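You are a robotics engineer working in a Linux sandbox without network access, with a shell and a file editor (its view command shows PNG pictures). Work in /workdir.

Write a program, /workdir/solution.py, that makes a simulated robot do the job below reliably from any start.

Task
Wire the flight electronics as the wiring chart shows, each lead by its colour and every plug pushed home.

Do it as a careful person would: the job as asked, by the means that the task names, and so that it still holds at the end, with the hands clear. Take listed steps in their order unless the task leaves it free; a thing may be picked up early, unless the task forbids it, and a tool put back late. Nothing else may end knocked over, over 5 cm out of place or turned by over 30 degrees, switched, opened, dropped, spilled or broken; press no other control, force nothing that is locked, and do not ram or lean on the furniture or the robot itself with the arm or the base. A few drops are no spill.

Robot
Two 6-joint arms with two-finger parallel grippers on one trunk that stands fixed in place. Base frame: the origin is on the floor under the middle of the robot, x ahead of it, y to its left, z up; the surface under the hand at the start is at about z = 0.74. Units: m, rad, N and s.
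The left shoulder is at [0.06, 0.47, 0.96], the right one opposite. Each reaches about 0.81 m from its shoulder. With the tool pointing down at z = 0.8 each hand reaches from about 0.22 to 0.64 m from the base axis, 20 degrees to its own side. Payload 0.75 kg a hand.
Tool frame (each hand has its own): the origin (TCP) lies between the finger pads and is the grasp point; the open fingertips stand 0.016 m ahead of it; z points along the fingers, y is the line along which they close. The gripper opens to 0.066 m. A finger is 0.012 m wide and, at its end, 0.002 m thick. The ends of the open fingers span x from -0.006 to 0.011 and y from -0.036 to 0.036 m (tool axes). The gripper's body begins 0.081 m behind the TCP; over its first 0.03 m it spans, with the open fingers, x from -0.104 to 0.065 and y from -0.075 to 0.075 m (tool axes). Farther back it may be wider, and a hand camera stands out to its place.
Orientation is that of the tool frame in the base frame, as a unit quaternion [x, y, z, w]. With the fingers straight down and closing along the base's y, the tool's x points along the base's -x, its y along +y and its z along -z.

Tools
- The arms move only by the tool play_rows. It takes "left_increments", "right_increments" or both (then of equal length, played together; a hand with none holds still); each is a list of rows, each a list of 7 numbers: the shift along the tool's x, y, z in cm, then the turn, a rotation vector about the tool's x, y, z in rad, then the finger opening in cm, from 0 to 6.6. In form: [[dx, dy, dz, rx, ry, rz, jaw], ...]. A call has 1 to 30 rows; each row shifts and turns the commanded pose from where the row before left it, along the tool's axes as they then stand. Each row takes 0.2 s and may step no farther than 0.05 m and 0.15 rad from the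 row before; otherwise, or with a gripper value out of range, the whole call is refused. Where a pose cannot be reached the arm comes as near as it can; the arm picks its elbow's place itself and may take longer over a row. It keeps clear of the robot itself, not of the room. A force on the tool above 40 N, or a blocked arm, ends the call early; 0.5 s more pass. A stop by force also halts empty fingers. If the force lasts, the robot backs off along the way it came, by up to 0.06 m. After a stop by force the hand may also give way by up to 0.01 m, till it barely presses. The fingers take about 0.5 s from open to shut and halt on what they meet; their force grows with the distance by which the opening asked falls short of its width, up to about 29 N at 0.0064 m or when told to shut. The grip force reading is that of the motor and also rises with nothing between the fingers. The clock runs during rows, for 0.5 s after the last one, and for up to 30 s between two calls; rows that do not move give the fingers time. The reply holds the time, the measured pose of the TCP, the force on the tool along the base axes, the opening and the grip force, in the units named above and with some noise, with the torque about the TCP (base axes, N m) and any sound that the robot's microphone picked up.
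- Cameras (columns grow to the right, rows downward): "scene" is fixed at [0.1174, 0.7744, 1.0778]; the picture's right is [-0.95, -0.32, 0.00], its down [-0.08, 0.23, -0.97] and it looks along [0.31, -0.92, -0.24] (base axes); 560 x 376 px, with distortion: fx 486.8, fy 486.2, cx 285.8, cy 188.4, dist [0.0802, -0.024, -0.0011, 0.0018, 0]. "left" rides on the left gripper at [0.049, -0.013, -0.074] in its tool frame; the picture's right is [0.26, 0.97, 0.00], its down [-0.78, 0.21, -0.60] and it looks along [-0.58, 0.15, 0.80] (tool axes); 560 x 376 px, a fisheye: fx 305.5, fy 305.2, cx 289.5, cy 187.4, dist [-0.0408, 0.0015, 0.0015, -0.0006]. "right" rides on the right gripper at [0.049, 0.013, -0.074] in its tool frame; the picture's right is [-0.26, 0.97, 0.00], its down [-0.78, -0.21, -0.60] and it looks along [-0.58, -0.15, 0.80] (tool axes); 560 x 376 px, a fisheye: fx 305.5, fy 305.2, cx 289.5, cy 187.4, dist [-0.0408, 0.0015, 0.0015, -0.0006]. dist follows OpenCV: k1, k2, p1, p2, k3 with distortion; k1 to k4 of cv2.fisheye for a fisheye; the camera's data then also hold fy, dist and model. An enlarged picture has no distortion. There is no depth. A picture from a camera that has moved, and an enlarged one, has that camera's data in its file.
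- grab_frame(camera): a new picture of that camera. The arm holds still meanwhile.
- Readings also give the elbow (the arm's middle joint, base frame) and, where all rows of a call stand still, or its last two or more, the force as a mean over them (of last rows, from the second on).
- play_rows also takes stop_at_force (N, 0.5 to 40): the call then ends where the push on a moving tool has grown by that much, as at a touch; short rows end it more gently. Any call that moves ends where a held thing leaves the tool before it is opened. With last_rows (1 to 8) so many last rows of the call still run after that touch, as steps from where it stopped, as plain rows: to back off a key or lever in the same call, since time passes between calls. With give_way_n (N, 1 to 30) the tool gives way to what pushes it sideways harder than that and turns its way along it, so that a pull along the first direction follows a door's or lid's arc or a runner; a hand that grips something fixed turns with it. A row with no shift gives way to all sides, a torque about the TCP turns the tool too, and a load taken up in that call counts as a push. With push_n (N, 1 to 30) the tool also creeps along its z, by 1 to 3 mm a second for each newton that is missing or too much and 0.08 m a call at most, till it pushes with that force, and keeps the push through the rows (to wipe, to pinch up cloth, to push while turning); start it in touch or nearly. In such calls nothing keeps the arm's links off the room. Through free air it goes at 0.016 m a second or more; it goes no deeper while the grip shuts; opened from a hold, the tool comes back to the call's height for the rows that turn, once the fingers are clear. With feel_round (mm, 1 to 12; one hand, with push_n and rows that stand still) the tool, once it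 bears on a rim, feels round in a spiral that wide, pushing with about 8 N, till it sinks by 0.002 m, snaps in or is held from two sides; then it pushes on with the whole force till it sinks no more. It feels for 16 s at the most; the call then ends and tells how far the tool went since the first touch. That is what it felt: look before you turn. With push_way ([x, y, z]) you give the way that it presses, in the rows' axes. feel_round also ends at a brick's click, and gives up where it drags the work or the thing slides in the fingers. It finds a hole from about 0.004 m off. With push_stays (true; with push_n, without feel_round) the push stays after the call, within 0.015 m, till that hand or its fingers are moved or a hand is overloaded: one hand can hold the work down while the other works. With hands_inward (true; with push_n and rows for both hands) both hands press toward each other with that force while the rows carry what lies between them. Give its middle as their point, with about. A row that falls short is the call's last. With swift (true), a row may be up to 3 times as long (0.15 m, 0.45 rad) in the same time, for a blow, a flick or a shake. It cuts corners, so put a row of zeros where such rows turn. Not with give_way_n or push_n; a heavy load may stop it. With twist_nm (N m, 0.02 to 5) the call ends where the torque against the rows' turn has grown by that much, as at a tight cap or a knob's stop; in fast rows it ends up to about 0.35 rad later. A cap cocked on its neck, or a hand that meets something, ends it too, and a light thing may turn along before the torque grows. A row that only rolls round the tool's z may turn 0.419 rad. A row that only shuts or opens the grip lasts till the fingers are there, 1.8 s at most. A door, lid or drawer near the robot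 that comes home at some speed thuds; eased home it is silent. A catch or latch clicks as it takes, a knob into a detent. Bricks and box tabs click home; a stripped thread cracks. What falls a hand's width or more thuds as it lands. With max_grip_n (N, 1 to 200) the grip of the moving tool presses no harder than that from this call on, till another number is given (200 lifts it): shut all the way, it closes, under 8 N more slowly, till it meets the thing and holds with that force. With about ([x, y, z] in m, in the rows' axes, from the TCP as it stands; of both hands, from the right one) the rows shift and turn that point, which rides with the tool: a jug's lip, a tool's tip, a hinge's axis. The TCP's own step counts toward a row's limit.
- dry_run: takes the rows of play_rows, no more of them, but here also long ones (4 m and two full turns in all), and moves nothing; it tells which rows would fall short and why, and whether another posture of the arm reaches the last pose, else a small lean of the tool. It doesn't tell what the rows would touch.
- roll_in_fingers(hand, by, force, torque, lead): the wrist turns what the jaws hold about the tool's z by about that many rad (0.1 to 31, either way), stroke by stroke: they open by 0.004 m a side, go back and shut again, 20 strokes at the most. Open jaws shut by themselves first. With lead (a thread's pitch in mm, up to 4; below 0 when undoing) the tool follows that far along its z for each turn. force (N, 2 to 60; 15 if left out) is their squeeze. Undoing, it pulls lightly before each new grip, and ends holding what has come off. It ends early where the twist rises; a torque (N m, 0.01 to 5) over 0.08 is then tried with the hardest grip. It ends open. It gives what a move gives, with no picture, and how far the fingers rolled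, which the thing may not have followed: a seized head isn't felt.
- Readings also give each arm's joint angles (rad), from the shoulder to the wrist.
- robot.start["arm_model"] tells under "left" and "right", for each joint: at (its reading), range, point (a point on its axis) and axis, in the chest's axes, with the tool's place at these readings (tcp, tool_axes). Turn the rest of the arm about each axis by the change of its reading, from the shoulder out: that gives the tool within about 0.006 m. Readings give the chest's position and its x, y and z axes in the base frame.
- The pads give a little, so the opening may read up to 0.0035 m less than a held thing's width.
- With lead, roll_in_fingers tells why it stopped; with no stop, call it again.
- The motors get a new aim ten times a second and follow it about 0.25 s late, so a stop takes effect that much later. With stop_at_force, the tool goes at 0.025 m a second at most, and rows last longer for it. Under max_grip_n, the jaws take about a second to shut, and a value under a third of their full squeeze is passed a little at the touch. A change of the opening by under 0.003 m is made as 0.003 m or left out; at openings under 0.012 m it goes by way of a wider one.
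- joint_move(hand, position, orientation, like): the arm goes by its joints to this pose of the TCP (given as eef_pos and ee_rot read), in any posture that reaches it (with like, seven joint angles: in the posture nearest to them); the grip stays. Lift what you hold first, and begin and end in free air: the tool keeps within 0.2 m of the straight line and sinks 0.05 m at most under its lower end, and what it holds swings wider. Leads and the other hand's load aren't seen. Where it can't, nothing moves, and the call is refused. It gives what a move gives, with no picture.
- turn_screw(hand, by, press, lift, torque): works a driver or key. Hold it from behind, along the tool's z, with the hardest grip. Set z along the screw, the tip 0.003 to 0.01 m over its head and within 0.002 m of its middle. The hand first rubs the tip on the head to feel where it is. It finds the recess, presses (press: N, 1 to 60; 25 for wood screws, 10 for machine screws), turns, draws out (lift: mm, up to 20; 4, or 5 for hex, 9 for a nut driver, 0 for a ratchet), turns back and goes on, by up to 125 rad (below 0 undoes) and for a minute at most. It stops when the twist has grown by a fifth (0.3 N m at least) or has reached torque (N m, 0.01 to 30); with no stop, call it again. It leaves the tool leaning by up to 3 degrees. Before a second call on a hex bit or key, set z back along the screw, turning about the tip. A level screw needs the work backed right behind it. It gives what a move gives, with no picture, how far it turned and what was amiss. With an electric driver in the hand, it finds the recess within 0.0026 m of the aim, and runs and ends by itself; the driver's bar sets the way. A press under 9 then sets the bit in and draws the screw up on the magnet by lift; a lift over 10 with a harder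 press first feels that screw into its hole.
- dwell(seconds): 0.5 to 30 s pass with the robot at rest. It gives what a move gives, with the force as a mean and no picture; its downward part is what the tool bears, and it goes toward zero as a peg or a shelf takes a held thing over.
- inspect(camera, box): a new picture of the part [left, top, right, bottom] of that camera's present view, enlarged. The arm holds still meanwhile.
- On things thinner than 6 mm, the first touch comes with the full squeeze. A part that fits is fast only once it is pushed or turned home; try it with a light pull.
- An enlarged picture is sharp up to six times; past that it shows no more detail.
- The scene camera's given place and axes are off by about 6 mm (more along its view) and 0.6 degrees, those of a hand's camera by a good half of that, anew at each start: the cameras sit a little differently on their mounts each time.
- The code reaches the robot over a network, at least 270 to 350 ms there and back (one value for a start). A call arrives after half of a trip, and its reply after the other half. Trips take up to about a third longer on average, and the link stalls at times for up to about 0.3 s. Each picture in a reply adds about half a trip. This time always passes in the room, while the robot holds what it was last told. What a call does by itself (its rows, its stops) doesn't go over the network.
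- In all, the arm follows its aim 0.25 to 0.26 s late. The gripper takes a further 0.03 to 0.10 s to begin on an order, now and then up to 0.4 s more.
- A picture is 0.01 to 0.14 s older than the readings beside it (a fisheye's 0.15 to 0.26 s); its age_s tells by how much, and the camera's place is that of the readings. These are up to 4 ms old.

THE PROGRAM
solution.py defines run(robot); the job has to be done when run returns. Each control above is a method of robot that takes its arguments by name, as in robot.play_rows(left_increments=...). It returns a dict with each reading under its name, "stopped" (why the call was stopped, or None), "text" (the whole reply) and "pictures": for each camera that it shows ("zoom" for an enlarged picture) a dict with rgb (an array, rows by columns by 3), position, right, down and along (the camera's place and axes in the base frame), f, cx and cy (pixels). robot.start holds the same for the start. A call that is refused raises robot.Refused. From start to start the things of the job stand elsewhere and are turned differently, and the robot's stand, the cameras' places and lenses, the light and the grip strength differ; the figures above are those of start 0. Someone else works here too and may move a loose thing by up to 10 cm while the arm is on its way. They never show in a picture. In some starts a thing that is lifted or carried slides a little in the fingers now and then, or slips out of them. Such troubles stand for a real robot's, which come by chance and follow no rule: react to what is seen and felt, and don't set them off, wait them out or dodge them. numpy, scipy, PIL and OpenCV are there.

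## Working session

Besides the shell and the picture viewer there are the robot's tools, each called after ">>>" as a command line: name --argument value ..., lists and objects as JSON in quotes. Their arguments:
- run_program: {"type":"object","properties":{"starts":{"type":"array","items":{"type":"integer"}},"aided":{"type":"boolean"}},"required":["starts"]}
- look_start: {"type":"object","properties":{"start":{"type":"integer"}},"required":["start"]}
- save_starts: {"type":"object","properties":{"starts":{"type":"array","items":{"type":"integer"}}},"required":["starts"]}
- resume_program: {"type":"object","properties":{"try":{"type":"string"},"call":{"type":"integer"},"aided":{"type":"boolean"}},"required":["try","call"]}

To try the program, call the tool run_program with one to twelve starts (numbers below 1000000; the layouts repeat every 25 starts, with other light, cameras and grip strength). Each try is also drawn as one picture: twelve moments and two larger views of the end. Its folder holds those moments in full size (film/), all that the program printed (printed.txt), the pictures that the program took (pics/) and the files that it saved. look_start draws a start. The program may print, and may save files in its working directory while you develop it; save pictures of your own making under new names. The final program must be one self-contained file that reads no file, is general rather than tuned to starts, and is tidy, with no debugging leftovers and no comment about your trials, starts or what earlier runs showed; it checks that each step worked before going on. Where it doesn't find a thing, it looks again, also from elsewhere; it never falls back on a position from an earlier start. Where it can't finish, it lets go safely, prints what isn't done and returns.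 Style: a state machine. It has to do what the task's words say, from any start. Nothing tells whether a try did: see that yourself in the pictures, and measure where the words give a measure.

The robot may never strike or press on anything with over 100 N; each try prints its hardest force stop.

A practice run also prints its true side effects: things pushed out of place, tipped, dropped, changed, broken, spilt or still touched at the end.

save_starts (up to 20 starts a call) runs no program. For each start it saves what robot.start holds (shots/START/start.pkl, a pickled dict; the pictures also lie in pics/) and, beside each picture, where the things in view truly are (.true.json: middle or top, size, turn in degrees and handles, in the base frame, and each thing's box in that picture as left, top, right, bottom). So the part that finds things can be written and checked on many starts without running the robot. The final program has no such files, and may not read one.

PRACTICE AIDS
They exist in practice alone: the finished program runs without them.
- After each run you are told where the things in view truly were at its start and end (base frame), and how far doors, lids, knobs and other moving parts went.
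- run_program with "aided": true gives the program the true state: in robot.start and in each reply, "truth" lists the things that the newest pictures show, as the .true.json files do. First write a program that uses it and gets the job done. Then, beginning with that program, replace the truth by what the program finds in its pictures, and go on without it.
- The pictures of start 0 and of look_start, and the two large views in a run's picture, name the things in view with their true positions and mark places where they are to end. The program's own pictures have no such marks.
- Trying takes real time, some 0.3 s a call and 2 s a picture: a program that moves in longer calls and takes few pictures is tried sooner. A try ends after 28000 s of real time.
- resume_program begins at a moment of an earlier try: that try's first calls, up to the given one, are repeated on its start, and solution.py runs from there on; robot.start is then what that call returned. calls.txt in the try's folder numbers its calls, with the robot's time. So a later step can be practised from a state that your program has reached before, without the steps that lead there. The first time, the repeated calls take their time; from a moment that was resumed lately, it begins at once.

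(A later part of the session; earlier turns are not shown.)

```bash
cd /workdir && cat src/d_plug.py src/e_arm.py
```

```text
# ---------------------------------------------------------------------------------------------
# Plugs. Plug frame: origin in the middle of the shoulder, x along the nose, z up as it lies.
# ---------------------------------------------------------------------------------------------

CORD_RADIUS = 2.0 * MM


class Shape:
    """A kind of plug, in mm: a round or flat body with a boot behind it and a nose in front."""

    def __init__(self, kind, length, width, height, nose, rounding):
        self.length, self.width, self.height, self.nose = np.array([length, width, height, nose]) * MM
        self.back = -(self.length + 12 * MM)
        mouth_width, mouth_height, self.is_round = MOUTHS[kind]
        self.tip = np.array([[x, y * mouth_width * MM / 2, z * mouth_height * MM / 2]
                             for x in (0, self.nose) for y in (-1, 1) for z in (-1, 1)])
        self.body = self.rounded_body(rounding * MM)
        self.boot = np.vstack([self.ring(-self.length, 4.05 * MM), self.ring(self.back, 2.6 * MM)])
        self.cord = np.vstack([self.ring(self.back, 1.15 * CORD_RADIUS),
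                               self.ring(self.back - 8 * MM, 1.5 * CORD_RADIUS)])

    @staticmethod
    def ring(x, radius):
        angles = np.arange(32) * np.pi / 16
        return np.c_[np.full(32, x), radius * np.cos(angles), radius * np.sin(angles)]

    def rounded_body(self, rounding):
        arc = np.linspace(0, np.pi / 2, 4)
        if self.is_round:
            return np.vstack([self.ring(-self.length / 2 + end * (self.length / 2 - rounding * (1 - np.sin(a))),
                                        self.width / 2 - rounding * (1 - np.cos(a)))
                              for end in (-1, 1) for a in arc])
        octant = np.array([[np.cos(a) * np.cos(b), np.cos(a) * np.sin(b), np.sin(a)] for a in arc for b in arc])
        core = np.array([self.length, self.width, self.height]) / 2 - rounding
        signs = np.array([[a, b, c] for a in (-1, 1) for b in (-1, 1) for c in (-1, 1)])
        return (signs[:, None] * (core + rounding * octant)).reshape(-1, 3) - [self.length / 2, 0, 0]


SHAPES = {"jack": Shape("jack", 28.4, 11.2, 11.2, 12, 0.5), "barrel": Shape("barrel", 28.2, 12.2, 12.2, 8, 0.6),
          "flat": Shape("flat", 28.4, 17.3, 10.2, 8, 1.4), "square": Shape("square", 28.0, 17.2, 13.2, 11, 1.5),
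          "video": Shape("video", 28.2, 19.4, 10.5, 8, 1.4)}

# Each lead: its kind of plug, and its hue and least saturation against the mat.
LEADS = {"green": ("jack", -135, 32, 0.35), "blue": ("flat", 130, 35, 0.22),
         "red": ("barrel", -9, 19, 0.45), "orange": ("barrel", -45, 18, 0.45),
         "yellow": ("square", -80, 18, 0.45), "white": ("video", None, None, None)}


def shape_of(colour):
    return SHAPES[LEADS[colour][0]]


def ramp(values, middle, width):
    return np.clip((values - middle) / width + 0.5, 0, 1)


def chroma_of(rgb):
    logs = np.log(rgb + 8)
    return np.stack([logs[..., 0] - logs[..., 1], logs[..., 2] - logs[..., 1]], axis=-1), logs.mean(axis=-1)


def mat_tint(picture):
    """The mat's chroma in a plain picture from above, whose upper middle it fills."""
    width, height = picture.size
    return np.median(chroma_of(picture.rgb[:height // 4, width // 4:3 * width // 4].reshape(-1, 3))[0], axis=0)


def mat_colour(picture, tint):
    """The mat's chroma and its brightness in this picture."""
    chroma, level = chroma_of(cv2.blur(picture.rgb, (5, 5))[:picture.size[1] // 2:4, ::4].reshape(-1, 3))
    alike = (np.linalg.norm(chroma - tint, axis=1) < 0.08) & (level > 4.0)
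    return tint, np.percentile(level[alike], 70) if alike.sum() > 50 else 4.9


def likeness(rgb, colour, mat):
    """How much these pixels look like a lead of that colour, from 0 to 1."""
    chroma, level = chroma_of(rgb)
    chroma = chroma - mat[0]
    _, hue, leeway, least = LEADS[colour]
    saturation = np.linalg.norm(chroma, axis=-1)
    if hue is None:
        paler = 1.5 * (chroma[..., 0] - chroma[..., 1]) + 0.7 * (level - mat[1])
        return ramp(paler, 0.26, 0.25) * ramp(-saturation, -0.36, 0.12)
    off_hue = np.abs(wrapped(np.arctan2(chroma[..., 1], chroma[..., 0]) - hue * DEG)) / DEG
    return ramp(saturation, least, 0.8 * least) * ramp(-off_hue, -leeway, 10)


def plug_template(shape, yaw, cell):
    """Weights round a lying plug's middle: positive on its body, boot and cord, negative beside them."""
    steps = np.arange(-round(0.046 / cell), round(0.046 / cell) + 1) * cell
    x, y = np.meshgrid(steps, steps, indexing="ij")
    along = x * np.cos(yaw) + y * np.sin(yaw) - shape.length / 2
    aside = np.abs(y * np.cos(yaw) - x * np.sin(yaw))
    half = shape.width / 2
    body = (along < 0) & (along > -shape.length)
    tail = (along <= -shape.length) & (along > shape.back - 0.012)
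    zones = [(0.45, body & (aside < half) & (aside > 0.003)), (0.35, body & (aside <= 0.003)),
             (0.2, tail & (aside < 0.0025)),
             (-0.5, (along < 0) & (along > shape.back) & (aside > half + 0.004) & (aside < half + 0.008)),
             (-0.25, tail & (along < -shape.length - 0.004) & (aside > 0.006) & (aside < 0.011)),
             (-0.3, (along > 0.005) & (along < 0.025) & (aside < half))]
    return sum(weight * zone / zone.sum() for weight, zone in zones).astype(np.float32)


def spot_plugs(picture, colour, middle, span, cell=1.2 * MM):
    """Plugs of that colour that lie on the mat within `span` of a place, as (score, pose), best first."""
    shape = shape_of(colour)
    count = round((span + 0.046) / cell)
    steps = np.arange(-count, count + 1) * cell
    x, y = np.meshgrid(middle[0] + steps[middle[0] + steps < 0.035], middle[1] + steps, indexing="ij")
    pixels = picture.project(apply(inverse(picture.camera), np.stack([x, y, 0 * x + shape.height / 2], axis=-1)))
    on_mat = x + (x - picture.camera[0, 3]) * shape.height / 2 / picture.camera[2, 3] < -0.003
    alike = likeness(sample(picture.rgb, pixels), colour, picture.mat) * on_mat * picture.shows_freely(pixels)
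    yaws = np.arange(36) * 10 * DEG
    templates = [plug_template(shape, yaw, cell) for yaw in yaws]
    border, found = len(templates[0]) // 2, []
    while len(found) < 2 and min(alike.shape) > 2 * border and alike.sum() * cell ** 2 > 1e-4:
        scores = np.array([cv2.matchTemplate(alike.astype(np.float32), template, cv2.TM_CCORR)
                           for template in templates])
        if scores.max() < 0.6:
            break
        k, row, column = highest(scores)
        centre = [x[row + border, 0], y[0, column + border], shape.height / 2]
        plug = pose(centre, turn(yaws[k] * EZ)) @ pose(shape.length / 2 * EX)
        found.append((float(scores.max()), plug))
        along, aside, _ = np.moveaxis(apply(inverse(plug), np.stack([x, y, 0 * x], axis=-1)), -1, 0)
        alike[(along < 0.008) & (along > shape.back) & (np.abs(aside) < shape.width / 2 + 0.003)] = 0
    return found


def silhouette(picture, shape, plug, count=150):
    """Points of the outline of a plug's body and boot, its pose given in the camera's frame.

    Each point lies between two corners of the model. Returns their numbers, its share of the way
    between them and the outward normals in the picture.
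    """
    corners = np.vstack([shape.body, shape.boot, shape.cord])
    pixels = picture.project(apply(plug, corners))
    starts = np.cumsum([0, len(shape.body), len(shape.boot), len(shape.cord)])
    hulls = [first + cv2.convexHull(pixels[first:last].astype(np.float32), returnPoints=False)[:, 0]
             for first, last in zip(starts, starts[1:])]
    lengths = [np.linalg.norm(pixels[np.roll(hull, -1)] - pixels[hull], axis=1) for hull in hulls]
    spacing = max((lengths[0].sum() + lengths[1].sum()) / count, 1.5)
    found = []
    for part in (0, 1):
        hull, ends = hulls[part], np.cumsum(lengths[part])
        marks = np.arange(spacing / 2, ends[-1], spacing)
        side = np.searchsorted(ends, marks)
        first, second = hull[side], np.roll(hull, -1)[side]
        share = 1 - (ends[side] - marks) / lengths[part][side]
        run = pixels[second] - pixels[first]
        places = pixels[first] + share[:, None] * run
        normals = unit(run[:, ::-1] * [1, -1])
        normals *= np.sign(((places - pixels[hull].mean(axis=0)) * normals).sum(axis=1))[:, None]
        others = [pixels[other].astype(np.float32) for k, other in enumerate(hulls) if k != part]
        free = [all(cv2.pointPolygonTest(other, tuple(map(float, place)), True) < -0.4 * spacing for other in others)
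                for place in places]
        found.append((first[free], second[free], share[free], normals[free]))
    return [np.concatenate(column) for column in zip(*found)]


def on_model(shape, first, second, share):
    corners = np.vstack([shape.body, shape.boot])
    return corners[first] + share[:, None] * (corners[second] - corners[first])


def colour_edges(picture, colour, middle, normals, reach):
    """Along each normal, where that colour ends; and whether it clearly does."""
    stride = max(reach / 6, 0.6)
    lines = middle[:, None] + (stride * np.arange(-11, 12))[:, None] * normals[:, None]
    rgb = sample(picture.rgb, lines)
    sums = np.cumsum(np.c_[np.zeros(len(rgb)), likeness(rgb, colour, picture.mat)], axis=1)
    at = np.arange(5, 18)
    steps = ((sums[:, at - 1] - sums[:, at - 5]) - (sums[:, at + 6] - sums[:, at + 2])) / 4
    change = np.linalg.norm(np.sqrt(rgb[:, at + 1] + 6) - np.sqrt(rgb[:, at - 1] + 6), axis=-1)
    clear = steps.max(axis=1, keepdims=True)
    best = np.argmax(change * (steps > 0.7 * clear) * (0.5 + steps), axis=1)
    near = np.abs(np.arange(13) - best[:, None]) <= 1
    place, height = crest(np.where(near, change, 0))
    found = picture.shows(lines).all(axis=1) & (clear[:, 0] > 0.4) & (height > 0)
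    return middle + ((place - 6) * stride)[:, None] * normals, found


def fit_plug(picture, colour, camera, prior, covariance, reach, rank=0):
    """Fits a plug's pose to its outline, from a guess good to about `reach`. Both poses are in one frame.

    Returns the pose and the share of the outline in sight that matches.
    """
    shape, view, plug = shape_of(colour), inverse(camera), prior
    for reach in np.geomspace(reach, 0.45 * MM, 2 + int(2.2 * np.log(reach / (0.45 * MM)))):
        first, second, share, normals = silhouette(picture, shape, view @ plug)
        points = on_model(shape, first, second, share)
        gain = picture.focal[0] / np.linalg.norm(apply(view @ plug, points).mean(axis=0))
        middle = picture.project(apply(view @ plug, points))
        in_sight = picture.shows_freely(middle[None], 8, rank)[0]
        edges, found = colour_edges(picture, colour, middle, normals, reach * gain)
        found &= in_sight
        if found.sum() < 12:
            return prior, 0.0
        sigma = 1.5 * np.hypot(0.5, 0.1 * MM * gain)

        def residuals(frame):
            offsets = picture.project(apply(view @ frame, points[found])) - edges[found]
            return (offsets * normals[found]).sum(axis=1) / sigma

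        plug = fit_pose(residuals, plug, prior, covariance, max(1.5, 0.6 * reach * gain / sigma), 2)[0]
    return plug, float((np.abs(residuals(plug)) < 1.35).sum() / max(in_sight.sum(), 0.6 * len(points)))


def hide_plug(picture, shape, plug, margin):
    """Marks a plug, its pose given in the camera's frame, as covering what is behind it."""
    for part in (shape.tip, shape.body, shape.boot, shape.cord):
        picture.hide(apply(plug, part), margin)


# ---------------------------------------------------------------------------------------------
# The arms.
# ---------------------------------------------------------------------------------------------

JOINTS = [0, 1, 3, 4, 5, 6]
STIFFNESS = np.array([65, 250, 280, 70, 140, 12])  # N m per rad
PLAY = np.array([3, 28, 17, 5, 5, 5]) * 0.001      # rad of command that friction swallows on a reversal
SAG = np.array([0, 7, 0, 5, -3, -3]) * 0.001       # reading less command, in the middle of that play
OPEN = 0.066


def tool_axes(yaw, pitch):
    """Fingers down, leaning forward by the pitch, closing across the heading."""
    return turn(yaw * EZ) @ turn(-pitch * EY) @ np.diag([-1.0, 1.0, -1.0])


def line(first, last, stride, swing=0.1):
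    """Poses at even steps from the first (left out) to the last."""
    step = step_between(first, last)
    count = int(max(1, np.ceil(np.linalg.norm(step[:3]) / stride), np.ceil(np.linalg.norm(step[3:]) / swing)))
    return [stepped(first, step * (k + 1) / count) for k in range(count)]


class Arm:
    """One arm. Its joints have play, so it keeps apart what it told and what it reads."""

    def __init__(self, robot, side):
        self.robot, self.side = robot, side
        start = robot.start
        model = start["arm_model"][side]
        chest = pose(start["chest position"], square(np.transpose(start["chest axes"])))
        self.zero = np.array(model["at"])[JOINTS]
        self.limits = np.array(model["range"])[JOINTS]
        self.pivots = apply(chest, np.array(model["point"])[JOINTS])
        self.axes = unit(np.array(model["axis"])[JOINTS] @ chest[:3, :3].T)
        self.zero_tool = chest @ pose(model["tcp"], square(np.transpose(model["tool_axes"])))
        self.read(start)
        self.aim, self.aim_joints, self.sag = self.tool, self.joints, SAG.copy()
        self.jaw = OPEN

    def forward(self, joints):
        """The tool's pose at these joint angles, and its slopes."""
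        frame, axes, pivots = np.eye(4), [], []
        for angle, axis, pivot in zip(joints - self.zero, self.axes, self.pivots):
            axes.append(frame[:3, :3] @ axis)
            pivots.append(apply(frame, pivot))
            swing = turn(angle * axis)
            frame = frame @ pose(pivot - swing @ pivot, swing)
        tool = frame @ self.zero_tool
        return tool, np.vstack([np.cross(axes, tool[:3, 3] - pivots).T, np.transpose(axes)])

    def solve(self, target, joints):
        """The joint angles near these that come closest to a pose, and the distance left."""
        weights = np.array([1, 1, 1, 0.2, 0.2, 0.2])
        for _ in range(40):
            tool, slopes = self.forward(joints)
            miss = step_between(tool, target) * weights
            if np.linalg.norm(miss) < 2e-6:
                break
            slopes = slopes * weights[:, None]
            change = np.linalg.solve(slopes.T @ slopes + 1e-6 * np.eye(6), slopes.T @ miss)
            joints = np.clip(joints + change * min(1, 0.3 / np.abs(change).max()), *self.limits.T)
        return joints, np.linalg.norm(miss)

    def read(self, reply):
        side = self.side
        self.tool = pose(reply[side + "_eef_pos"], Rotation.from_quat(reply[side + "_ee_rot"]).as_matrix())
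        self.joints = self.solve(self.tool, np.array(reply[side + "_joint angles"])[JOINTS])[0]
        self.force = np.array(reply[side + "_contact_force"], float)
        self.width = reply[side + "_gripper_width"]
        self.text, self.stopped = reply["text"], reply["stopped"]

    def play(self, aims, **options):
        """Sends the commanded pose through these poses."""
        rows = []
        for aim in aims:
            step = inverse(self.aim) @ aim
            row = np.r_[100 * step[:3, 3], turn_of(step[:3, :3])]
            rows.append([*(row * (np.abs(row).max() > 1e-7)).tolist(), 100 * self.jaw])
            self.aim = aim
        self.read(self.robot.play_rows(**{self.side + "_increments": rows}, **options))
        if self.stopped or "push_n" in options:
            self.aim, self.sag = self.tool, SAG.copy()
        self.aim_joints = self.solve(self.aim, self.joints)[0]

    def follow(self, path, **options):
        """Moves the tool, as it is read, through these poses, taking up the joints' play."""
        joints, offsets, aims = self.joints, self.joints - self.aim_joints, []
        marks, sense = joints, np.zeros(6)
        for target in path:
            joints = self.solve(target, joints)[0]
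            moved = np.abs(joints - marks) > 0.0006
            sense = np.where(moved, np.sign(joints - marks), sense)
            marks = np.where(moved, joints, marks)
            offsets = np.where(sense == 0, offsets, self.sag - sense * PLAY / 2)
            aim = self.forward(joints - offsets)[0]
            aims += line(aims[-1] if aims else self.aim, aim, 0.048, 0.14)
        before = self.joints
        for first in range(0, len(aims), 30):
            self.play(aims[first:first + 30], **options)
            if self.stopped:
                return False
        offsets = self.joints - self.aim_joints
        driven = (self.joints - before) * sense > 0.002
        self.sag = self.sag + np.where(driven, 0.4, 0) * (offsets + sense * PLAY / 2 - self.sag)
        return True

    def go(self, *targets, stride=0.03, **options):
        path = []
        for target in targets:
            path += line(path[-1] if path else self.tool, target, stride)
        return self.follow(path, **options)

    def grip(self, opening, **options):
        self.jaw = opening
        self.play([self.aim] * 2, **options)
```

```bash
cd /workdir && cat src/f_hand.py src/g_plan.py
```

```text
# ---------------------------------------------------------------------------------------------
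# The hands: fingers and camera, and where they truly are at the bench.
# ---------------------------------------------------------------------------------------------

FINGERTIP = np.array([7.5, 0, 16]) * MM  # the corner of the fingers' ends that is nearest the camera
PAD_MIDDLE = 2.5 * MM
PAD_GIVE = 1.5 * MM                      # by this much a held plug reads narrower than it is

# Sections through a finger in the tool frame: z, least and greatest x, least and greatest y beyond the opening.
FINGER = np.array([[16, -2.5, 7.5, 0, 2], [-10, -7, 15, 2.6, 12], [-35, -11, 21, 5, 28], [-81, -19, 30, 10, 42]]) * MM
GRIPPER_BODY = np.array([[x, y, z] for x in (-104, -20, 65) for y in (-75, 0, 75) for z in (-81, -111)]) * MM

READING_ERROR = spread(4 * MM, 1.7 * DEG)


def finger_corners(opening, side, sections=FINGER):
    return np.array([[x, side * (opening / 2 + out), z] for z, front, back, inner, outer in sections
                     for x in (front, back) for out in (inner, outer)])


def mount_by_fingertips(picture, mount, opening):
    """Moves the camera's place on the gripper to where the fingertips show it. Returns it and the match."""
    cell, margin = 0.2 * MM, 65
    outline = np.array([[-14.5, 2.6], [-9.7, 0], [0, 0], [0, 1.2], [-1.8, 7]]) * MM
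    points, inward = along_outline(outline, 0.3 * MM, closed=False)
    low, size = outline.min(axis=0), np.ceil(np.ptp(outline, axis=0) / cell).astype(int) + 1
    x, y = np.meshgrid(*[first + np.arange(-margin, count + margin) * cell for first, count in zip(low, size)],
                       indexing="ij")
    normal, pull, match = np.zeros((3, 3)), np.zeros(3), 1.0
    for side in (-1, 1):
        tip = FINGERTIP + side * (opening - 0.9 * MM) / 2 * EY
        pixels = picture.project(apply(inverse(mount), tip + np.stack([x, side * y, 0 * x], axis=-1)))
        scores = edge_matches(sample(picture.grey, pixels), picture.shows(pixels), (points - low) / cell, -inward, size)
        ray = unit(tip + np.r_[(highest(scores) - margin) * cell * [1, side], 0] - mount[:3, 3])
        across = np.eye(3) - np.outer(ray, ray)
        normal, pull, match = normal + across, pull + across @ tip, min(match, scores.max())
    return pose(np.linalg.solve(normal, pull), mount[:3, :3]), match


class Hand(Arm):
    """An arm that tracks, by the labels in its pictures, how far its readings are off.

    A `place` is a true pose of the tool in the bench frame.
    """

    def __init__(self, robot, side):
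        super().__init__(robot, side)
        self.read(robot.dwell(seconds=1.0))
        self.lens = Picture(robot.grab_frame(camera=side)["pictures"][side])
        self.mount = self.true_mount = inverse(self.tool) @ self.lens.read
        self.mounts, self.tint = [], mat_tint(self.lens)
        self.calibrate(self.lens)
        self.bench = None
        self.error, self.usual_error, self.doubt = np.zeros(6), np.zeros(6), 3 * READING_ERROR
        self.last_seen_from = self.tool
        self.is_parked = False

    def calibrate(self, picture):
        mount = self.mount
        for _ in range(2):
            mount, match = mount_by_fingertips(picture, mount, self.width)
        if match > 0.75:
            self.mounts.append(mount[:3, 3])
            self.true_mount = pose(np.median(self.mounts, axis=0), mount[:3, :3])

    def camera(self):
        read = inverse(self.bench) @ self.tool @ self.mount
        return pose(read[:3, 3] + self.error[:3], read[:3, :3] @ turn(self.error[3:]))

    def place(self):
        return self.camera() @ inverse(self.true_mount)

    def reading_at(self, place):
        camera = place @ self.true_mount
        read = pose(camera[:3, 3] - self.error[:3], camera[:3, :3] @ turn(-self.error[3:]))
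        return self.bench @ read @ inverse(self.mount)

    def move(self, *places, **options):
        self.is_parked = False
        return self.go(*map(self.reading_at, places), **options)

    def shift(self, *steps):
        """Shifts the command, without any turn, by each (vector in the bench's axes, rows)."""
        aims = [self.aim]
        for vector, rows in steps:
            step = np.r_[self.bench[:3, :3] @ vector / rows, 0, 0, 0]
            for _ in range(rows):
                aims.append(stepped(aims[-1], step))
        self.play(aims[1:])

    def press(self, rest, force):
        """Commands beyond the pose `rest` so that the soft joints push straight toward the units."""
        joints = self.solve(rest, self.aim_joints)[0]
        torques = self.forward(self.joints)[1][:3].T @ self.bench[:3, 0] * force
        self.play(line(self.aim, self.forward(joints + torques / STIFFNESS)[0], 0.01))

    def relax(self):
        self.play(line(self.aim, self.forward(self.joints - self.sag)[0], 0.04, 0.12))

    def photograph(self, points=None):
        """A plain picture, or an enlarged one that holds these points of the tool frame."""
        if points is None:
            picture = Picture(self.robot.grab_frame(camera=self.side)["pictures"][self.side])
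        else:
            pixels = self.lens.project(apply(inverse(self.true_mount), np.asarray(points)))
            half = np.clip(np.ptp(pixels, axis=0).max() / 2 + 8, 60, 140)
            middle = np.clip((pixels.min(axis=0) + pixels.max(axis=0)) / 2, half, self.lens.size - half)
            box = np.round(np.r_[middle - half, middle + half]).astype(int).tolist()
            picture = Picture(self.robot.inspect(camera=self.side, box=box)["pictures"]["zoom"])
        self.tool = picture.read @ inverse(self.mount)
        self.joints = self.solve(self.tool, self.joints)[0]
        picture.mat = mat_colour(picture, self.tint)
        for side in (-1, 1):
            for upper in (1, 2, 3):
                corners = finger_corners(self.width, side, FINGER[upper - 1:upper + 1])
                picture.hide(apply(inverse(self.true_mount), corners), rank=1 + int(side * self.mount[1, 3] > 0))
        return picture

    def orient(self, picture):
        """Corrects the hand's place by the labels in its newest picture. Returns their fix."""
        travel = step_between(self.last_seen_from, self.tool)
        kept = np.exp(-(np.linalg.norm(travel[:3]) + 0.3 * np.linalg.norm(travel[3:]) + 0.002) / 0.6)
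        self.error = self.usual_error + kept * (self.error - self.usual_error)
        self.doubt = kept ** 2 * self.doubt + (1 - kept ** 2) * READING_ERROR
        self.last_seen_from = self.tool
        guess, variances = self.camera(), np.diag(self.doubt)
        reach = 3.5 * np.sqrt(variances[:3].max() + variances[3:].max() * (guess[0, 3] ** 2 + guess[2, 3] ** 2))
        fix = locate(picture, guess, self.doubt, np.clip(reach, 0.004, 0.03))
        if fix.is_sound:
            self.adopt(fix)
        note("fix", self.side[0], "%.1f" % (1000 * reach), self.error * [1e3, 1e3, 1e3, 57, 57, 57], "%.2f %.2f" % (fix.support, fix.quality))
        picture.camera = self.camera()
        return fix

    def adopt(self, fix):
        read = inverse(self.bench) @ self.tool @ self.mount
        self.error = np.r_[fix.camera[:3, 3] - read[:3, 3], turn_of(read[:3, :3].T @ fix.camera[:3, :3])]
        self.usual_error = self.usual_error + 0.15 * (self.error - self.usual_error)
        self.doubt = fix.covariance + spread(0.1 * MM, 0.03 * DEG)

    def ease(self, places):
        """How well the arm goes through these places in turn: 1 with room to spare, 0 or less if it cannot."""
        joints, ease = self.solve(self.reading_at(places[0]), self.home_joints(places[0]))[0], 1.0
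        for place in places:
            joints, miss = self.solve(self.reading_at(place), joints)
            room = np.abs(joints[:, None] - self.limits).min(axis=1)
            ease = min(ease, 1 - miss / (0.3 * MM), (joints[2] - 0.3) / 0.25, (joints[4] - 0.12) / 0.2,
                       (room[[0, 1, 3, 4, 5]].min() - 0.12) / 0.2)
        return ease

    def home_joints(self, place):
        """A posture with the elbow up and the wrist bent down, facing this place."""
        facing = heading(apply(self.bench, place[:3, 3]) - self.pivots[0])
        waist = self.zero[0] + wrapped(facing - heading(self.zero_tool[:3, 3] - self.pivots[0])) * self.axes[0, 2]
        return np.array([waist, 0.4, 1.3, 0, 1.2, self.zero[5] + waist - self.zero[0]])


# ---------------------------------------------------------------------------------------------
# Planning: where and how to take a plug, and in which order.
# ---------------------------------------------------------------------------------------------

# The wiring chart: each lead's two sockets, the left one first.
WIRING = {"green": ("RANGE FINDER DATA", "FLIGHT COMPUTER RANGE"),
          "blue": ("POSITIONING UNIT DATA", "FLIGHT COMPUTER GPS"),
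          "red": ("FLIGHT COMPUTER POWER", "POWER MODULE 5 V"),
          "yellow": ("FLIGHT COMPUTER LINK", "VIDEO RADIO LINK"),
          "orange": ("POWER MODULE 12 V", "VIDEO RADIO POWER"),
          "white": ("VIDEO RADIO VIDEO", "SURVEY CAMERA VIDEO")}
COLOUR_AT = {name: colour for colour, names in WIRING.items() for name in names}

CARRY_HEIGHT = 0.062   # of a carried plug
TRAVEL_HEIGHT = 0.10   # of the empty tool
STAGING_GAP = 0.045    # from here the mat is behind a held plug in the picture
FINGER_ROOM = 4.5 * MM  # a finger's end needs this much free mat beside a plug


def middle_of(plug):
    return apply(plug, np.array([-0.015, 0, 0]))


def at_socket(port, depth=None, aside=0.0, up=0.0):
    """The plug's pose with its nose this deep in the socket (home if not given)."""
    nose = SHAPES[port.kind].nose
    return pose(port.place + [0 if depth is None else depth - nose, aside, up])


def grasp_place(plug, shape, pitch, station, aside=0.0):
    """The tool's place for taking a plug `station` behind its shoulder, the fingers reaching to its underside."""
    axes = tool_axes(heading(plug[:3, 0]), pitch)
    reach = shape.height / 2 + 0.3 * MM - (FINGERTIP[0] - PAD_MIDDLE) * np.sin(pitch)
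    pad = np.array([PAD_MIDDLE, 0, FINGERTIP[2] - reach / np.cos(pitch)])
    return pose(apply(plug, np.array([-station, aside, 0])) - axes @ pad, axes)


def strikes(place, opening, ports):
    """Whether the gripper would touch the units, the chart behind them or the plugs in these ports."""
    fingers = [finger_corners(opening, side) for side in (-1, 1)]
    fingers += [(corners[4:] + corners[:-4]) / 2 for corners in fingers]
    x, _, z = apply(place, np.vstack([GRIPPER_BODY] + fingers)).T
    if np.any((x > -0.002) & (z < UNIT_HEIGHT + 0.018)) or np.any(x > 0.045 + 0.17 * z):
        return True
    for port in ports:
        shape = SHAPES[port.kind]
        x, y, z = apply(inverse(place), port.place - np.outer(np.arange(0, 0.052, 0.004), EX)).T
        front, back, _, outer = (np.interp(-z, -FINGER[:, 0], column) for column in FINGER.T[1:])
        radius = np.where(np.arange(len(x)) * 0.004 < shape.length, shape.width / 2, 0.004) + 0.001
        if np.any((z < FINGERTIP[2] + radius) & (x > front - 0.005) & (x < back + 0.005)
                  & (np.abs(y) < opening / 2 + outer + radius)):
            return True
    return False


def free_room(picture, colour, plug, stations):
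    """For each station along a lying plug, how far the mat is free to the right and left of its axis."""
    shape, cell = shape_of(colour), 0.5 * MM
    along, aside = np.meshgrid(np.arange(-0.08, 0.01, cell), np.arange(-0.03, 0.0301, cell), indexing="ij")
    points = apply(plug, np.stack([along, aside, 0 * along + CORD_RADIUS - shape.height / 2], axis=-1))
    pixels = picture.project(apply(inverse(picture.camera), points))
    rgb = sample(picture.rgb, pixels)
    others = np.max([likeness(rgb, other, picture.mat) for other in LEADS if other != colour], axis=0)
    own = likeness(rgb, colour, picture.mat) * ((along > shape.back) | (np.abs(aside) > 0.012))
    taken = (np.maximum(others, own) > 0.6) & picture.shows_freely(pixels) & (points[..., 0] < -0.006)
    taken = cv2.morphologyEx(taken.astype(np.uint8), cv2.MORPH_OPEN, np.ones((4, 4), np.uint8)) > 0
    room = []
    for station in stations:
        blocked = aside[taken & (np.abs(along + station) < 0.009)]
        room.append((-blocked[blocked <= 0].max(initial=-0.03), blocked[blocked >= 0].min(initial=0.03)))
    return np.array(room)


class Grasp:
    """A way to take a plug: with which hand and lean, where along it, and with the fingers how far apart."""

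    def __init__(self, hand, shape, pitch, station, room):
        self.hand, self.shape, self.pitch, self.station = hand, shape, pitch, station
        self.width = shape.width if station < shape.length else 0.007 if station < -shape.back else 2 * CORD_RADIUS
        self.spare = np.min(room) - self.width / 2 - FINGER_ROOM
        right, left = np.clip((np.array(room) - self.width / 2 - 2.5 * MM) / 2, 1.5 * MM, 7 * MM)
        self.opening, self.aside = self.width + right + left, (left - right) / 2

    def place(self, plug):
        return grasp_place(plug, self.shape, self.pitch, self.station, self.aside)

    def held(self, plug):
        """The plug's pose in the tool frame once the fingers have centred it."""
        return inverse(grasp_place(plug, self.shape, self.pitch, self.station)) @ plug


def way_through(*places):
    return [places[0]] + [place for first, last in zip(places, places[1:]) for place in line(first, last, 0.07, 0.3)]


def lifted(plug):
    """Where a plug goes from the mat: up and a little back, clear of the plugs that are in."""
    place = plug[:3, 3] - 0.015 * plug[:3, 0]
    return pose([min(place[0], -0.05), place[1], CARRY_HEIGHT], plug[:3, :3])


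def choose_grasp(hands, colour, plug, goals, stations, rooms, pitches, ports):
    """The easiest grasp with which a hand can take the plug and carry it through the goal poses, or None."""
    shape, best, least = shape_of(colour), None, np.inf
    for hand in hands:
        for pitch in pitches:
            grasps = [Grasp(hand, shape, pitch, station, room) for station, room in zip(stations, rooms)]
            grasps = [grasp for grasp in grasps if not strikes(grasp.place(plug), grasp.opening, ports)]
            if not grasps:
                continue
            grasp = max(grasps, key=lambda way: min(way.spare, 0.004) - 0.2 * abs(way.station - 0.018))
            tool = inverse(grasp.held(plug))
            ease = hand.ease(way_through(*(goal @ tool for goal in [plug, lifted(plug)] + goals)))
            lever = abs(apply(hand.bench, goals[-1][:3, 3])[1] - hand.pivots[0, 1])
            cost = abs(pitch - 17 * DEG) / (10 * DEG) + 2 * (1 - ease) + 5 * lever - min(grasp.spare, 0) / MM
            if ease > 0 and cost < least:
                best, least = grasp, cost
    return best


def viewing_place(hand, point, ports):
    """A place from which the hand's camera sees a point of the mat between the open fingers, or None."""
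    facing = heading(apply(hand.bench, point) - hand.pivots[0])
    for yaw, pitch in [(yaw, pitch) for yaw in (0, facing / 2) for pitch in np.array([3, 12, 22, 32]) * DEG]:
        axes = tool_axes(yaw, pitch)
        eye = hand.true_mount[:3, 3]
        ray = axes @ unit(FINGERTIP * [0.5, 0, 1] - eye)
        place = pose(point + ray * 0.185 / ray[2] - axes @ eye, axes)
        if hand.ease([place]) > 0.3 and not strikes(place, OPEN, ports):
            return place
    return None
```

```bash
cd /workdir && cat src/h_job.py
```

```text
# ---------------------------------------------------------------------------------------------
# The job: a state machine. Each state is a method that returns the next one.
# ---------------------------------------------------------------------------------------------

SURVEY = (("right", -0.2), ("right", -0.42), ("left", 0.0), ("left", 0.2))
PARKING = {"left": (0.34, 0.3, 0.93), "right": (0.34, -0.44, 0.93)}
TRIES_PER_SOCKET = 7


def search_bench(picture):
    """The best fix of a picture over all the places where the row of units may stand."""
    doubt = spread([0.03, 0.03, 0.006], 3 * DEG)
    return max((locate(picture, inverse(pose([x, y, 0.737])) @ picture.read, doubt, 0.035)
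                for x in np.arange(0.47, 0.63, 0.03) for y in np.arange(-0.085, 0.07, 0.035)),
               key=lambda fix: fix.support * fix.is_sound)


def bench_from(sightings):
    """The bench's pose in the base frame, from pairs of a camera's read pose and its fix."""
    def residuals(bench):
        return np.concatenate([step_between(read, bench @ camera) / np.repeat([0.005, 2.5 * DEG], 3)
                               for read, camera in sightings])

    guess = pose(np.mean([read[:3, 3] - camera[:3, 3] for read, camera in sightings], axis=0))
    return fit_pose(residuals, guess, guess, spread(0.1, [0.001, 0.001, 0.2]), 4.0)[0]


class Job:
    def __init__(self, robot):
        self.hands = {side: Hand(robot, side) for side in ("right", "left")}
        self.lying = {colour: [] for colour in WIRING}
        self.seated = set()
        self.tries = {name: 0 for name in PORTS}
        self.hand = self.port = self.colour = self.shape = None
        self.plug = self.view = self.grasp = self.held = self.spot = None
        self.pokes = []

    def run(self):
        state = self.survey
        while state is not None:
            note("STATE", state.__name__)
            state = state()

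    # ----- helpers

    def filled_ports(self):
        return [PORTS[name] for name in self.seated]

    def use(self, hand):
        """Makes this hand the working one and gets the other out of its way."""
        for other in self.hands.values():
            if other is not hand and not other.is_parked:
                self.park(other)
        self.hand = hand

    def park(self, hand):
        hand.jaw = OPEN
        here = hand.tool
        hand.go(shifted(here, max(0.0, 0.86 - here[2, 3]) * EZ), pose(PARKING[hand.side], tool_axes(0, 5 * DEG)), stride=0.04)
        hand.is_parked = True

    def travel(self, place):
        """Takes the empty hand to a place, over everything that lies on the way."""
        here = self.hand.place()
        ends = [shifted(end, max(0.0, TRAVEL_HEIGHT - end[2, 3]) * EZ) for end in (here, place)]
        is_near = np.linalg.norm((here - place)[:2, 3]) < 0.015
        return self.hand.move(*([] if is_near else ends), place, stride=0.035)

    def record_plugs(self, picture, colours):
        """Brings the list of lying plugs up to date with a picture."""
        view = inverse(picture.camera)
        for port in self.filled_ports():
            hide_plug(picture, SHAPES[port.kind], view @ at_socket(port), 0.002)
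        for colour in colours:
            loose = sum(name not in self.seated for name in WIRING[colour])
            found = [plug for _, plug in spot_plugs(picture, colour, [-0.13, picture.camera[1, 3]], 0.2)] if loose else []
            clear = [plug for plug in found if self.is_in_sight(picture, plug)]
            unseen = [plug for plug in self.lying[colour] if not self.is_in_sight(picture, plug)]
            self.lying[colour] = []
            for plug in clear + unseen + found:
                if all(np.linalg.norm(middle_of(plug) - middle_of(other)) > 0.012 + 0.02 * (not any(plug is one for one in clear))
                       for other in self.lying[colour]):
                    self.lying[colour].append(plug)
            del self.lying[colour][loose:]

    @staticmethod
    def is_in_sight(picture, plug):
        corners = apply(plug, np.array([[x, y, 0] for x in (0.004, -0.02, -0.044) for y in (-0.008, 0.008)]))
        pixels = picture.project(apply(inverse(picture.camera), corners))
        return picture.shows_freely(pixels[None]).all() and np.linalg.norm(corners[0] - picture.camera[:3, 3]) < 0.36

    def fit_lying(self, picture, plug, reach):
        """Fits a plug that lies on the mat, or partly on a cord."""
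        doubt = self.hand.doubt
        level = pose([*plug[:2, 3], self.shape.height / 2], turn(heading(plug[:3, 0]) * EZ))
        flat = spread([reach, reach, MM], [DEG, DEG, 8 * DEG]) + np.diag(np.diag(doubt))
        fitted, match = fit_plug(picture, self.colour, picture.camera, level, flat, reach)
        if match < 0.75:
            tilted = fit_plug(picture, self.colour, picture.camera, level, flat + spread(3 * MM, 10 * DEG), reach)
            if tilted[1] > match + 0.1:
                return tilted
        return fitted, match

    def tip(self):
        """The held plug's tip from the middle of the socket's mouth: (depth, left, up) and its turn."""
        return step_between(pose(self.port.place), self.hand.place() @ self.held @ pose(self.shape.nose * EX))

    def holding(self, plug):
        """The tool's place at which the held plug has this pose."""
        return plug @ inverse(self.held)

    def holds_plug(self):
        return abs(self.hand.width + PAD_GIVE - self.grasp.width) < 2 * MM

    def sight(self, is_first=False):
        """Measures the held plug and the socket in one picture. Returns whether both were found."""
        hand = self.hand
        label = apply(inverse(hand.place()), self.port.place + [0, 0, 0.026])
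        picture = hand.photograph([label, apply(self.held, np.array([self.shape.back, 0, -0.003]))])
        pad = apply(self.held, -self.grasp.station * EX)

        def fit(pivot, slack, reach):
            guess = pose(pad, turn(pivot * EY)) @ pose(-pad) @ self.held
            return fit_plug(picture, self.colour, hand.true_mount, guess,
                            slack ** 2 * spread([2.5 * MM, 0.7 * MM, 2.5 * MM], [1.5 * DEG, 6 * DEG, 1.5 * DEG]), reach, 1)

        held, match = fit(0, 1, 3 * MM) if is_first else fit(0, 0.25, 0.9 * MM)
        if match < 0.55:
            held, match = max([(held, match)] + [fit(pivot * DEG, 1, 2.5 * MM) for pivot in (0, -10, 10, -22, 22)],
                              key=lambda found: found[1])
        if match > 0.4:
            self.held = held
        hide_plug(picture, self.shape, inverse(hand.true_mount) @ self.held, 0.8 * MM)
        fix = hand.orient(picture)
        note("held", self.held, "%.2f" % match, "tip", self.tip())
        return match > 0.4 and fix.is_sound

    def gap_at(self, port, picture):
        """How far the plug in this port stands out beyond its home, or None if the picture shows none."""
        colour, home = COLOUR_AT[port.name], at_socket(port)
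        fits = [fit_plug(picture, colour, picture.camera, shifted(home, -out * EX),
                         spread([2 * MM, 0.4 * MM, 0.4 * MM], 1.5 * DEG), 2 * MM) for out in (0, 0.004, 0.008)]
        plug, match = max(fits, key=lambda found: found[1])
        note("gap", port.name, [(round(-1000 * plug[0, 3], 1), round(match, 2)) for plug, match in fits], step_between(home, plug))
        return -plug[0, 3] if match > 0.45 else None

    # ----- states

    def survey(self):
        """Finds the row of units by its labels, and the plugs in front of it."""
        for back, pitch in ((0.0, 5 * DEG), (0.05, 15 * DEG)):
            shots = []
            for side, y in SURVEY:
                hand = self.hands[side]
                hand.go(pose([0.36 - back, y, 0.92], tool_axes(0, pitch)), stride=0.04)
                wide = hand.photograph()
                hand.calibrate(wide)
                close = hand.photograph([[-0.012, -0.038, 0.016], [-0.012, 0.038, 0.016], [-0.07, 0, 0.016]])
                shots.append((hand, wide, close, search_bench(close)))
                note("survey", side, "%.2f %.2f" % (shots[-1][3].support, shots[-1][3].quality), hand.true_mount)
            good = [(close.read, fix.camera) for _, _, close, fix in shots if fix.is_sound and fix.support > 1.6]
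            if len(good) >= 2:
                break
            self.park(self.hands["left"])
        else:
            print("The row of units was not found.")
            return self.finish
        bench = bench_from(good)
        note("bench", bench)
        for hand, wide, close, _ in shots:
            hand.bench, now = bench, hand.tool
            hand.tool = close.read @ inverse(hand.mount)
            hand.orient(close)
            wide.camera, hand.tool = close.camera, now
            self.record_plugs(wide, WIRING)
        note("lying", {colour: [(*np.round(1000 * middle_of(plug)[:2]).astype(int).tolist(), round(heading(plug[:3, 0]) / DEG)) for plug in plugs] for colour, plugs in self.lying.items()})
        return self.choose

    def choose(self):
        """Picks the socket to fill next."""
        open_ports = [name for name in ORDER if name not in self.seated and self.tries[name] < TRIES_PER_SOCKET]
        if not open_ports:
            return self.finish
        self.port = PORTS[open_ports[0]]
        self.colour = COLOUR_AT[self.port.name]
        self.shape = shape_of(self.colour)
        note("=====", self.colour, self.port.name)
        return self.find

    def wanted_plug(self):
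        """The lying plug for the present socket: the left one of two goes to the left socket."""
        plugs = sorted(self.lying[self.colour], key=lambda plug: -middle_of(plug)[1])
        return plugs[-WIRING[self.colour].index(self.port.name)] if plugs else None

    def find(self):
        """Looks at the plug from above; if it is not where it was last seen, searches the mat."""
        self.tries[self.port.name] += 1
        if self.tries[self.port.name] > TRIES_PER_SOCKET:
            return self.choose
        search = sorted((np.array([x, y, 0]) for x in (-0.08, -0.2) for y in np.arange(-0.52, 0.35, 0.11)),
                        key=lambda point: np.linalg.norm(point - self.port.place - [-0.1, 0, 0]))
        for _ in range(len(search) + 4):
            plug = self.wanted_plug()
            if plug is None and not search:
                break
            point = search.pop(0) if plug is None else middle_of(plug)
            hands = sorted(self.hands.values(), key=lambda hand: abs(
                apply(hand.bench, (point + self.port.place) / 2)[1] - hand.pivots[0, 1]))
            ways = [(hand, viewing_place(hand, point, self.filled_ports())) for hand in hands]
            ways = [way for way in ways if way[1] is not None]
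            if not ways:
                self.lying[self.colour] = [other for other in self.lying[self.colour] if other is not plug]
                continue
            self.use(ways[0][0])
            self.hand.jaw = OPEN
            self.travel(ways[0][1])
            self.view = self.hand.photograph()
            self.hand.orient(self.view)
            self.record_plugs(self.view, [self.colour])
            seen = self.wanted_plug()
            if seen is not None and np.linalg.norm(middle_of(seen) - point) < 0.04:
                self.plug, match = self.fit_lying(self.view, seen, 4 * MM)
                note("found", self.plug, "%.2f" % match)
                if match > 0.4:
                    return self.plan
                self.lying[self.colour] = [other for other in self.lying[self.colour] if other is not seen]
        return self.choose

    def plan(self):
        """Chooses a grasp that serves for plugging in, or else one for laying the plug in a better spot."""
        hide_plug(self.view, self.shape, inverse(self.view.camera) @ self.plug, 0.7 * MM)
        stations = np.array([15, 18, 21, 9, 12, 24, 34, 50, 62]) * MM
        rooms = free_room(self.view, self.colour, self.plug, stations)
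        hands, ports = list(self.hands.values()), self.filled_ports()
        goals = [at_socket(self.port, -STAGING_GAP, up=CARRY_HEIGHT - SOCKET_HEIGHT), at_socket(self.port, -STAGING_GAP),
                 at_socket(self.port)]
        self.spot = None
        self.grasp = choose_grasp(hands, self.colour, self.plug, goals, stations[:3], rooms[:3], np.arange(15, 46, 5) * DEG, ports)
        note("rooms", rooms.ravel() * 1000)
        if self.grasp is None or self.grasp.spare < -1.5 * MM:
            middle = middle_of(self.plug)
            y = middle[1] + np.clip(self.port.place[1] - middle[1], -0.04, 0.04)
            self.spot = pose([np.clip(self.plug[0, 3] - 0.05, -0.2, -0.1), y, self.shape.height / 2])
            self.grasp = choose_grasp(hands, self.colour, self.plug, [self.spot], stations, rooms, np.arange(5, 46, 10) * DEG, ports)
        if self.grasp is None:
            return self.choose
        note("grasp", self.grasp.hand.side, "pitch %d station %d opening %.1f aside %.1f spare %.1f" % (round(self.grasp.pitch / DEG), round(self.grasp.station / MM), self.grasp.opening / MM, self.grasp.aside / MM, self.grasp.spare / MM), "relay" if self.spot is not None else "")
        return self.pick

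    def pick(self):
        """Hovers over the plug, looks once more, and takes it."""
        grasp, hand = self.grasp, self.grasp.hand
        self.use(hand)
        hand.jaw = grasp.opening
        for _ in range(3):
            hover = grasp.place(self.plug)
            hover = shifted(hover, 0.02 / hover[2, 2] * hover[:3, 2])
            self.travel(hover)
            picture = hand.photograph(apply(inverse(hand.place()) @ self.plug,
                                            np.array([[0.03, 0, 0.04], [self.shape.back - 0.008, 0, -0.006]])))
            hand.orient(picture)
            plug, match = self.fit_lying(picture, self.plug, 6 * MM)
            note("hover", plug, "%.2f" % match)
            if match < 0.4:
                return self.find
            change, self.plug = step_between(self.plug, plug), plug
            if np.linalg.norm(change[:2]) < 0.006 and abs(change[5]) < 10 * DEG:
                break
        place = grasp.place(self.plug)
        hand.move(shifted(place, 0.013 / place[2, 2] * place[:3, 2]), place, stride=0.006)
        miss = step_between(place, hand.place())
        hand.grip(0.0)
        note("gripped", miss, "width %.1f" % (1000 * hand.width))
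        if not self.holds_plug():
            return self.let_go
        self.held = shifted(grasp.held(self.plug), -(place[:3, :3].T @ miss[:3]) * [1, 0, 1])
        return self.carry if self.spot is None else self.lay

    def lay(self):
        """Draws the plug to a spot where it is free and points at the units."""
        low = [shifted(plug, 0.008 * EZ) for plug in (self.plug, self.spot)]
        self.hand.move(*map(self.holding, low + [self.spot]), stride=0.012)
        self.lying[self.colour] = [self.spot if plug is self.wanted_plug() else plug for plug in self.lying[self.colour]]
        return self.let_go

    def let_go(self):
        """Opens the fingers over the mat and rises, to look for the plug again."""
        hand = self.hand
        hand.grip(max(hand.width + 0.008, self.grasp.opening))
        place = hand.place()
        hand.move(shifted(place, -0.04 * place[:3, 2]), stride=0.015)
        return self.find

    def carry(self):
        """Brings the plug before its socket and measures how it lies in the fingers."""
        above = at_socket(self.port, -STAGING_GAP, up=CARRY_HEIGHT - SOCKET_HEIGHT)
        way = [shifted(self.plug, 0.012 * EZ), lifted(self.plug), above, at_socket(self.port, -STAGING_GAP, up=0.004)]
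        self.hand.move(*map(self.holding, way), stride=0.018)
        note("carried", "width %.1f" % (1000 * self.hand.width))
        if not self.holds_plug():
            return self.let_go
        self.pokes = []
        return self.align if self.sight(is_first=True) or self.sight(is_first=True) else self.put_back

    def put_back(self):
        """Lays the held plug on the mat before its socket, to take it anew."""
        self.spot = pose([-0.1, self.port.place[1], self.shape.height / 2 + MM])
        self.hand.move(*map(self.holding, [at_socket(self.port, -0.07), self.spot]), stride=0.012)
        self.lying[self.colour] = [self.spot if plug is self.wanted_plug() else plug for plug in self.lying[self.colour]]
        return self.let_go

    def align(self):
        """Comes straight at the socket from behind and stops a little short, in line with it."""
        for _ in range(3):
            self.hand.move(*(self.holding(at_socket(self.port, -gap)) for gap in (0.028, 0.011, 0.009, 0.009)), stride=0.007)
            if not self.holds_plug():
                return self.let_go
            is_seen = self.sight()
            tip = self.tip()
            if is_seen and np.linalg.norm(tip[1:3]) < 3 * MM and np.linalg.norm(tip[3 + self.shape.is_round:]) < 2.5 * DEG:
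                return self.probe
        return self.probe if is_seen else self.put_back

    def probe(self):
        """Sets the tip on the socket and feels with a light push whether it goes in."""
        hand, tip = self.hand, self.tip()
        aim = np.array([(0, 0), (0, 0), (0, -0.5), (0, 0.5), (0.5, 0), (-0.5, 0), (0, -1), (0, 1)][len(self.pokes)]) * MM
        hand.shift((np.r_[-tip[0] - 0.002, aim - tip[1:3]], 3), (0.0052 * EX, 6))
        touch = self.tip()
        note("poke", touch, hand.force)
        self.rest, self.pushed_from = hand.aim, hand.place()
        hand.press(self.rest, 5)
        note("probe", self.tip(), hand.force)
        self.pokes.append(touch)
        if self.tip()[0] > 2.6 * MM:
            return self.push
        if not self.holds_plug():
            return self.let_go
        hand.relax()
        note("missed", self.sight())
        return self.align if len(self.pokes) < 8 else self.put_back

    def push(self):
        """Pushes harder step by step till the plug snaps home."""
        hand = self.hand
        for force in (9, 13, 17, 21, 25, 29):
            if "snap" in hand.text or "click" in hand.text or hand.stopped:
                break
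            gone = (hand.place() - self.pushed_from)[:3, 3]
            self.rest = shifted(self.rest, hand.bench[:3, :3] @ [0, 0, -gone[2]])
            hand.press(shifted(self.rest, gone[0] * hand.bench[:3, 0]), force)
            note("push", force, self.tip(), hand.force)
        hand.relax()
        note("relaxed", self.tip(), self.sight())
        return self.release

    def release(self):
        """Lets go, rises, and looks whether the plug is home."""
        hand = self.hand
        hand.grip(self.shape.width + 0.011)
        place = hand.place()
        hand.move(shifted(place, -0.03 * place[:3, 2]), shifted(place, [-0.035, 0, 0.05]), stride=0.015)
        hand.grip(0.045)
        picture = hand.photograph(apply(inverse(hand.place()), self.port.place + [[0, 0, 0.03], [-0.055, 0, -0.005]]))
        hide_plug(picture, self.shape, inverse(hand.camera()) @ at_socket(self.port), 0)
        hand.orient(picture)
        picture.hidden[:] = 0
        gap = self.gap_at(self.port, picture)
        self.lying[self.colour] = [plug for plug in self.lying[self.colour] if plug is not self.wanted_plug()]
        if gap is not None:
            self.seated.add(self.port.name)
        return self.choose

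    def finish(self):
        """Takes both hands clear and tells what is not done."""
        for hand in self.hands.values():
            self.park(hand)
        for name, colour in COLOUR_AT.items():
            if name not in self.seated:
                print(f"Not done: the {colour} lead is not home in {name}.")
        return None


ORDER = ["FLIGHT COMPUTER RANGE", "RANGE FINDER DATA", "FLIGHT COMPUTER GPS", "POSITIONING UNIT DATA",
         "FLIGHT COMPUTER POWER", "POWER MODULE 5 V", "SURVEY CAMERA VIDEO", "POWER MODULE 12 V", "VIDEO RADIO POWER",
         "VIDEO RADIO VIDEO", "FLIGHT COMPUTER LINK", "VIDEO RADIO LINK"]


def run(robot):
    Job(robot).run()
```

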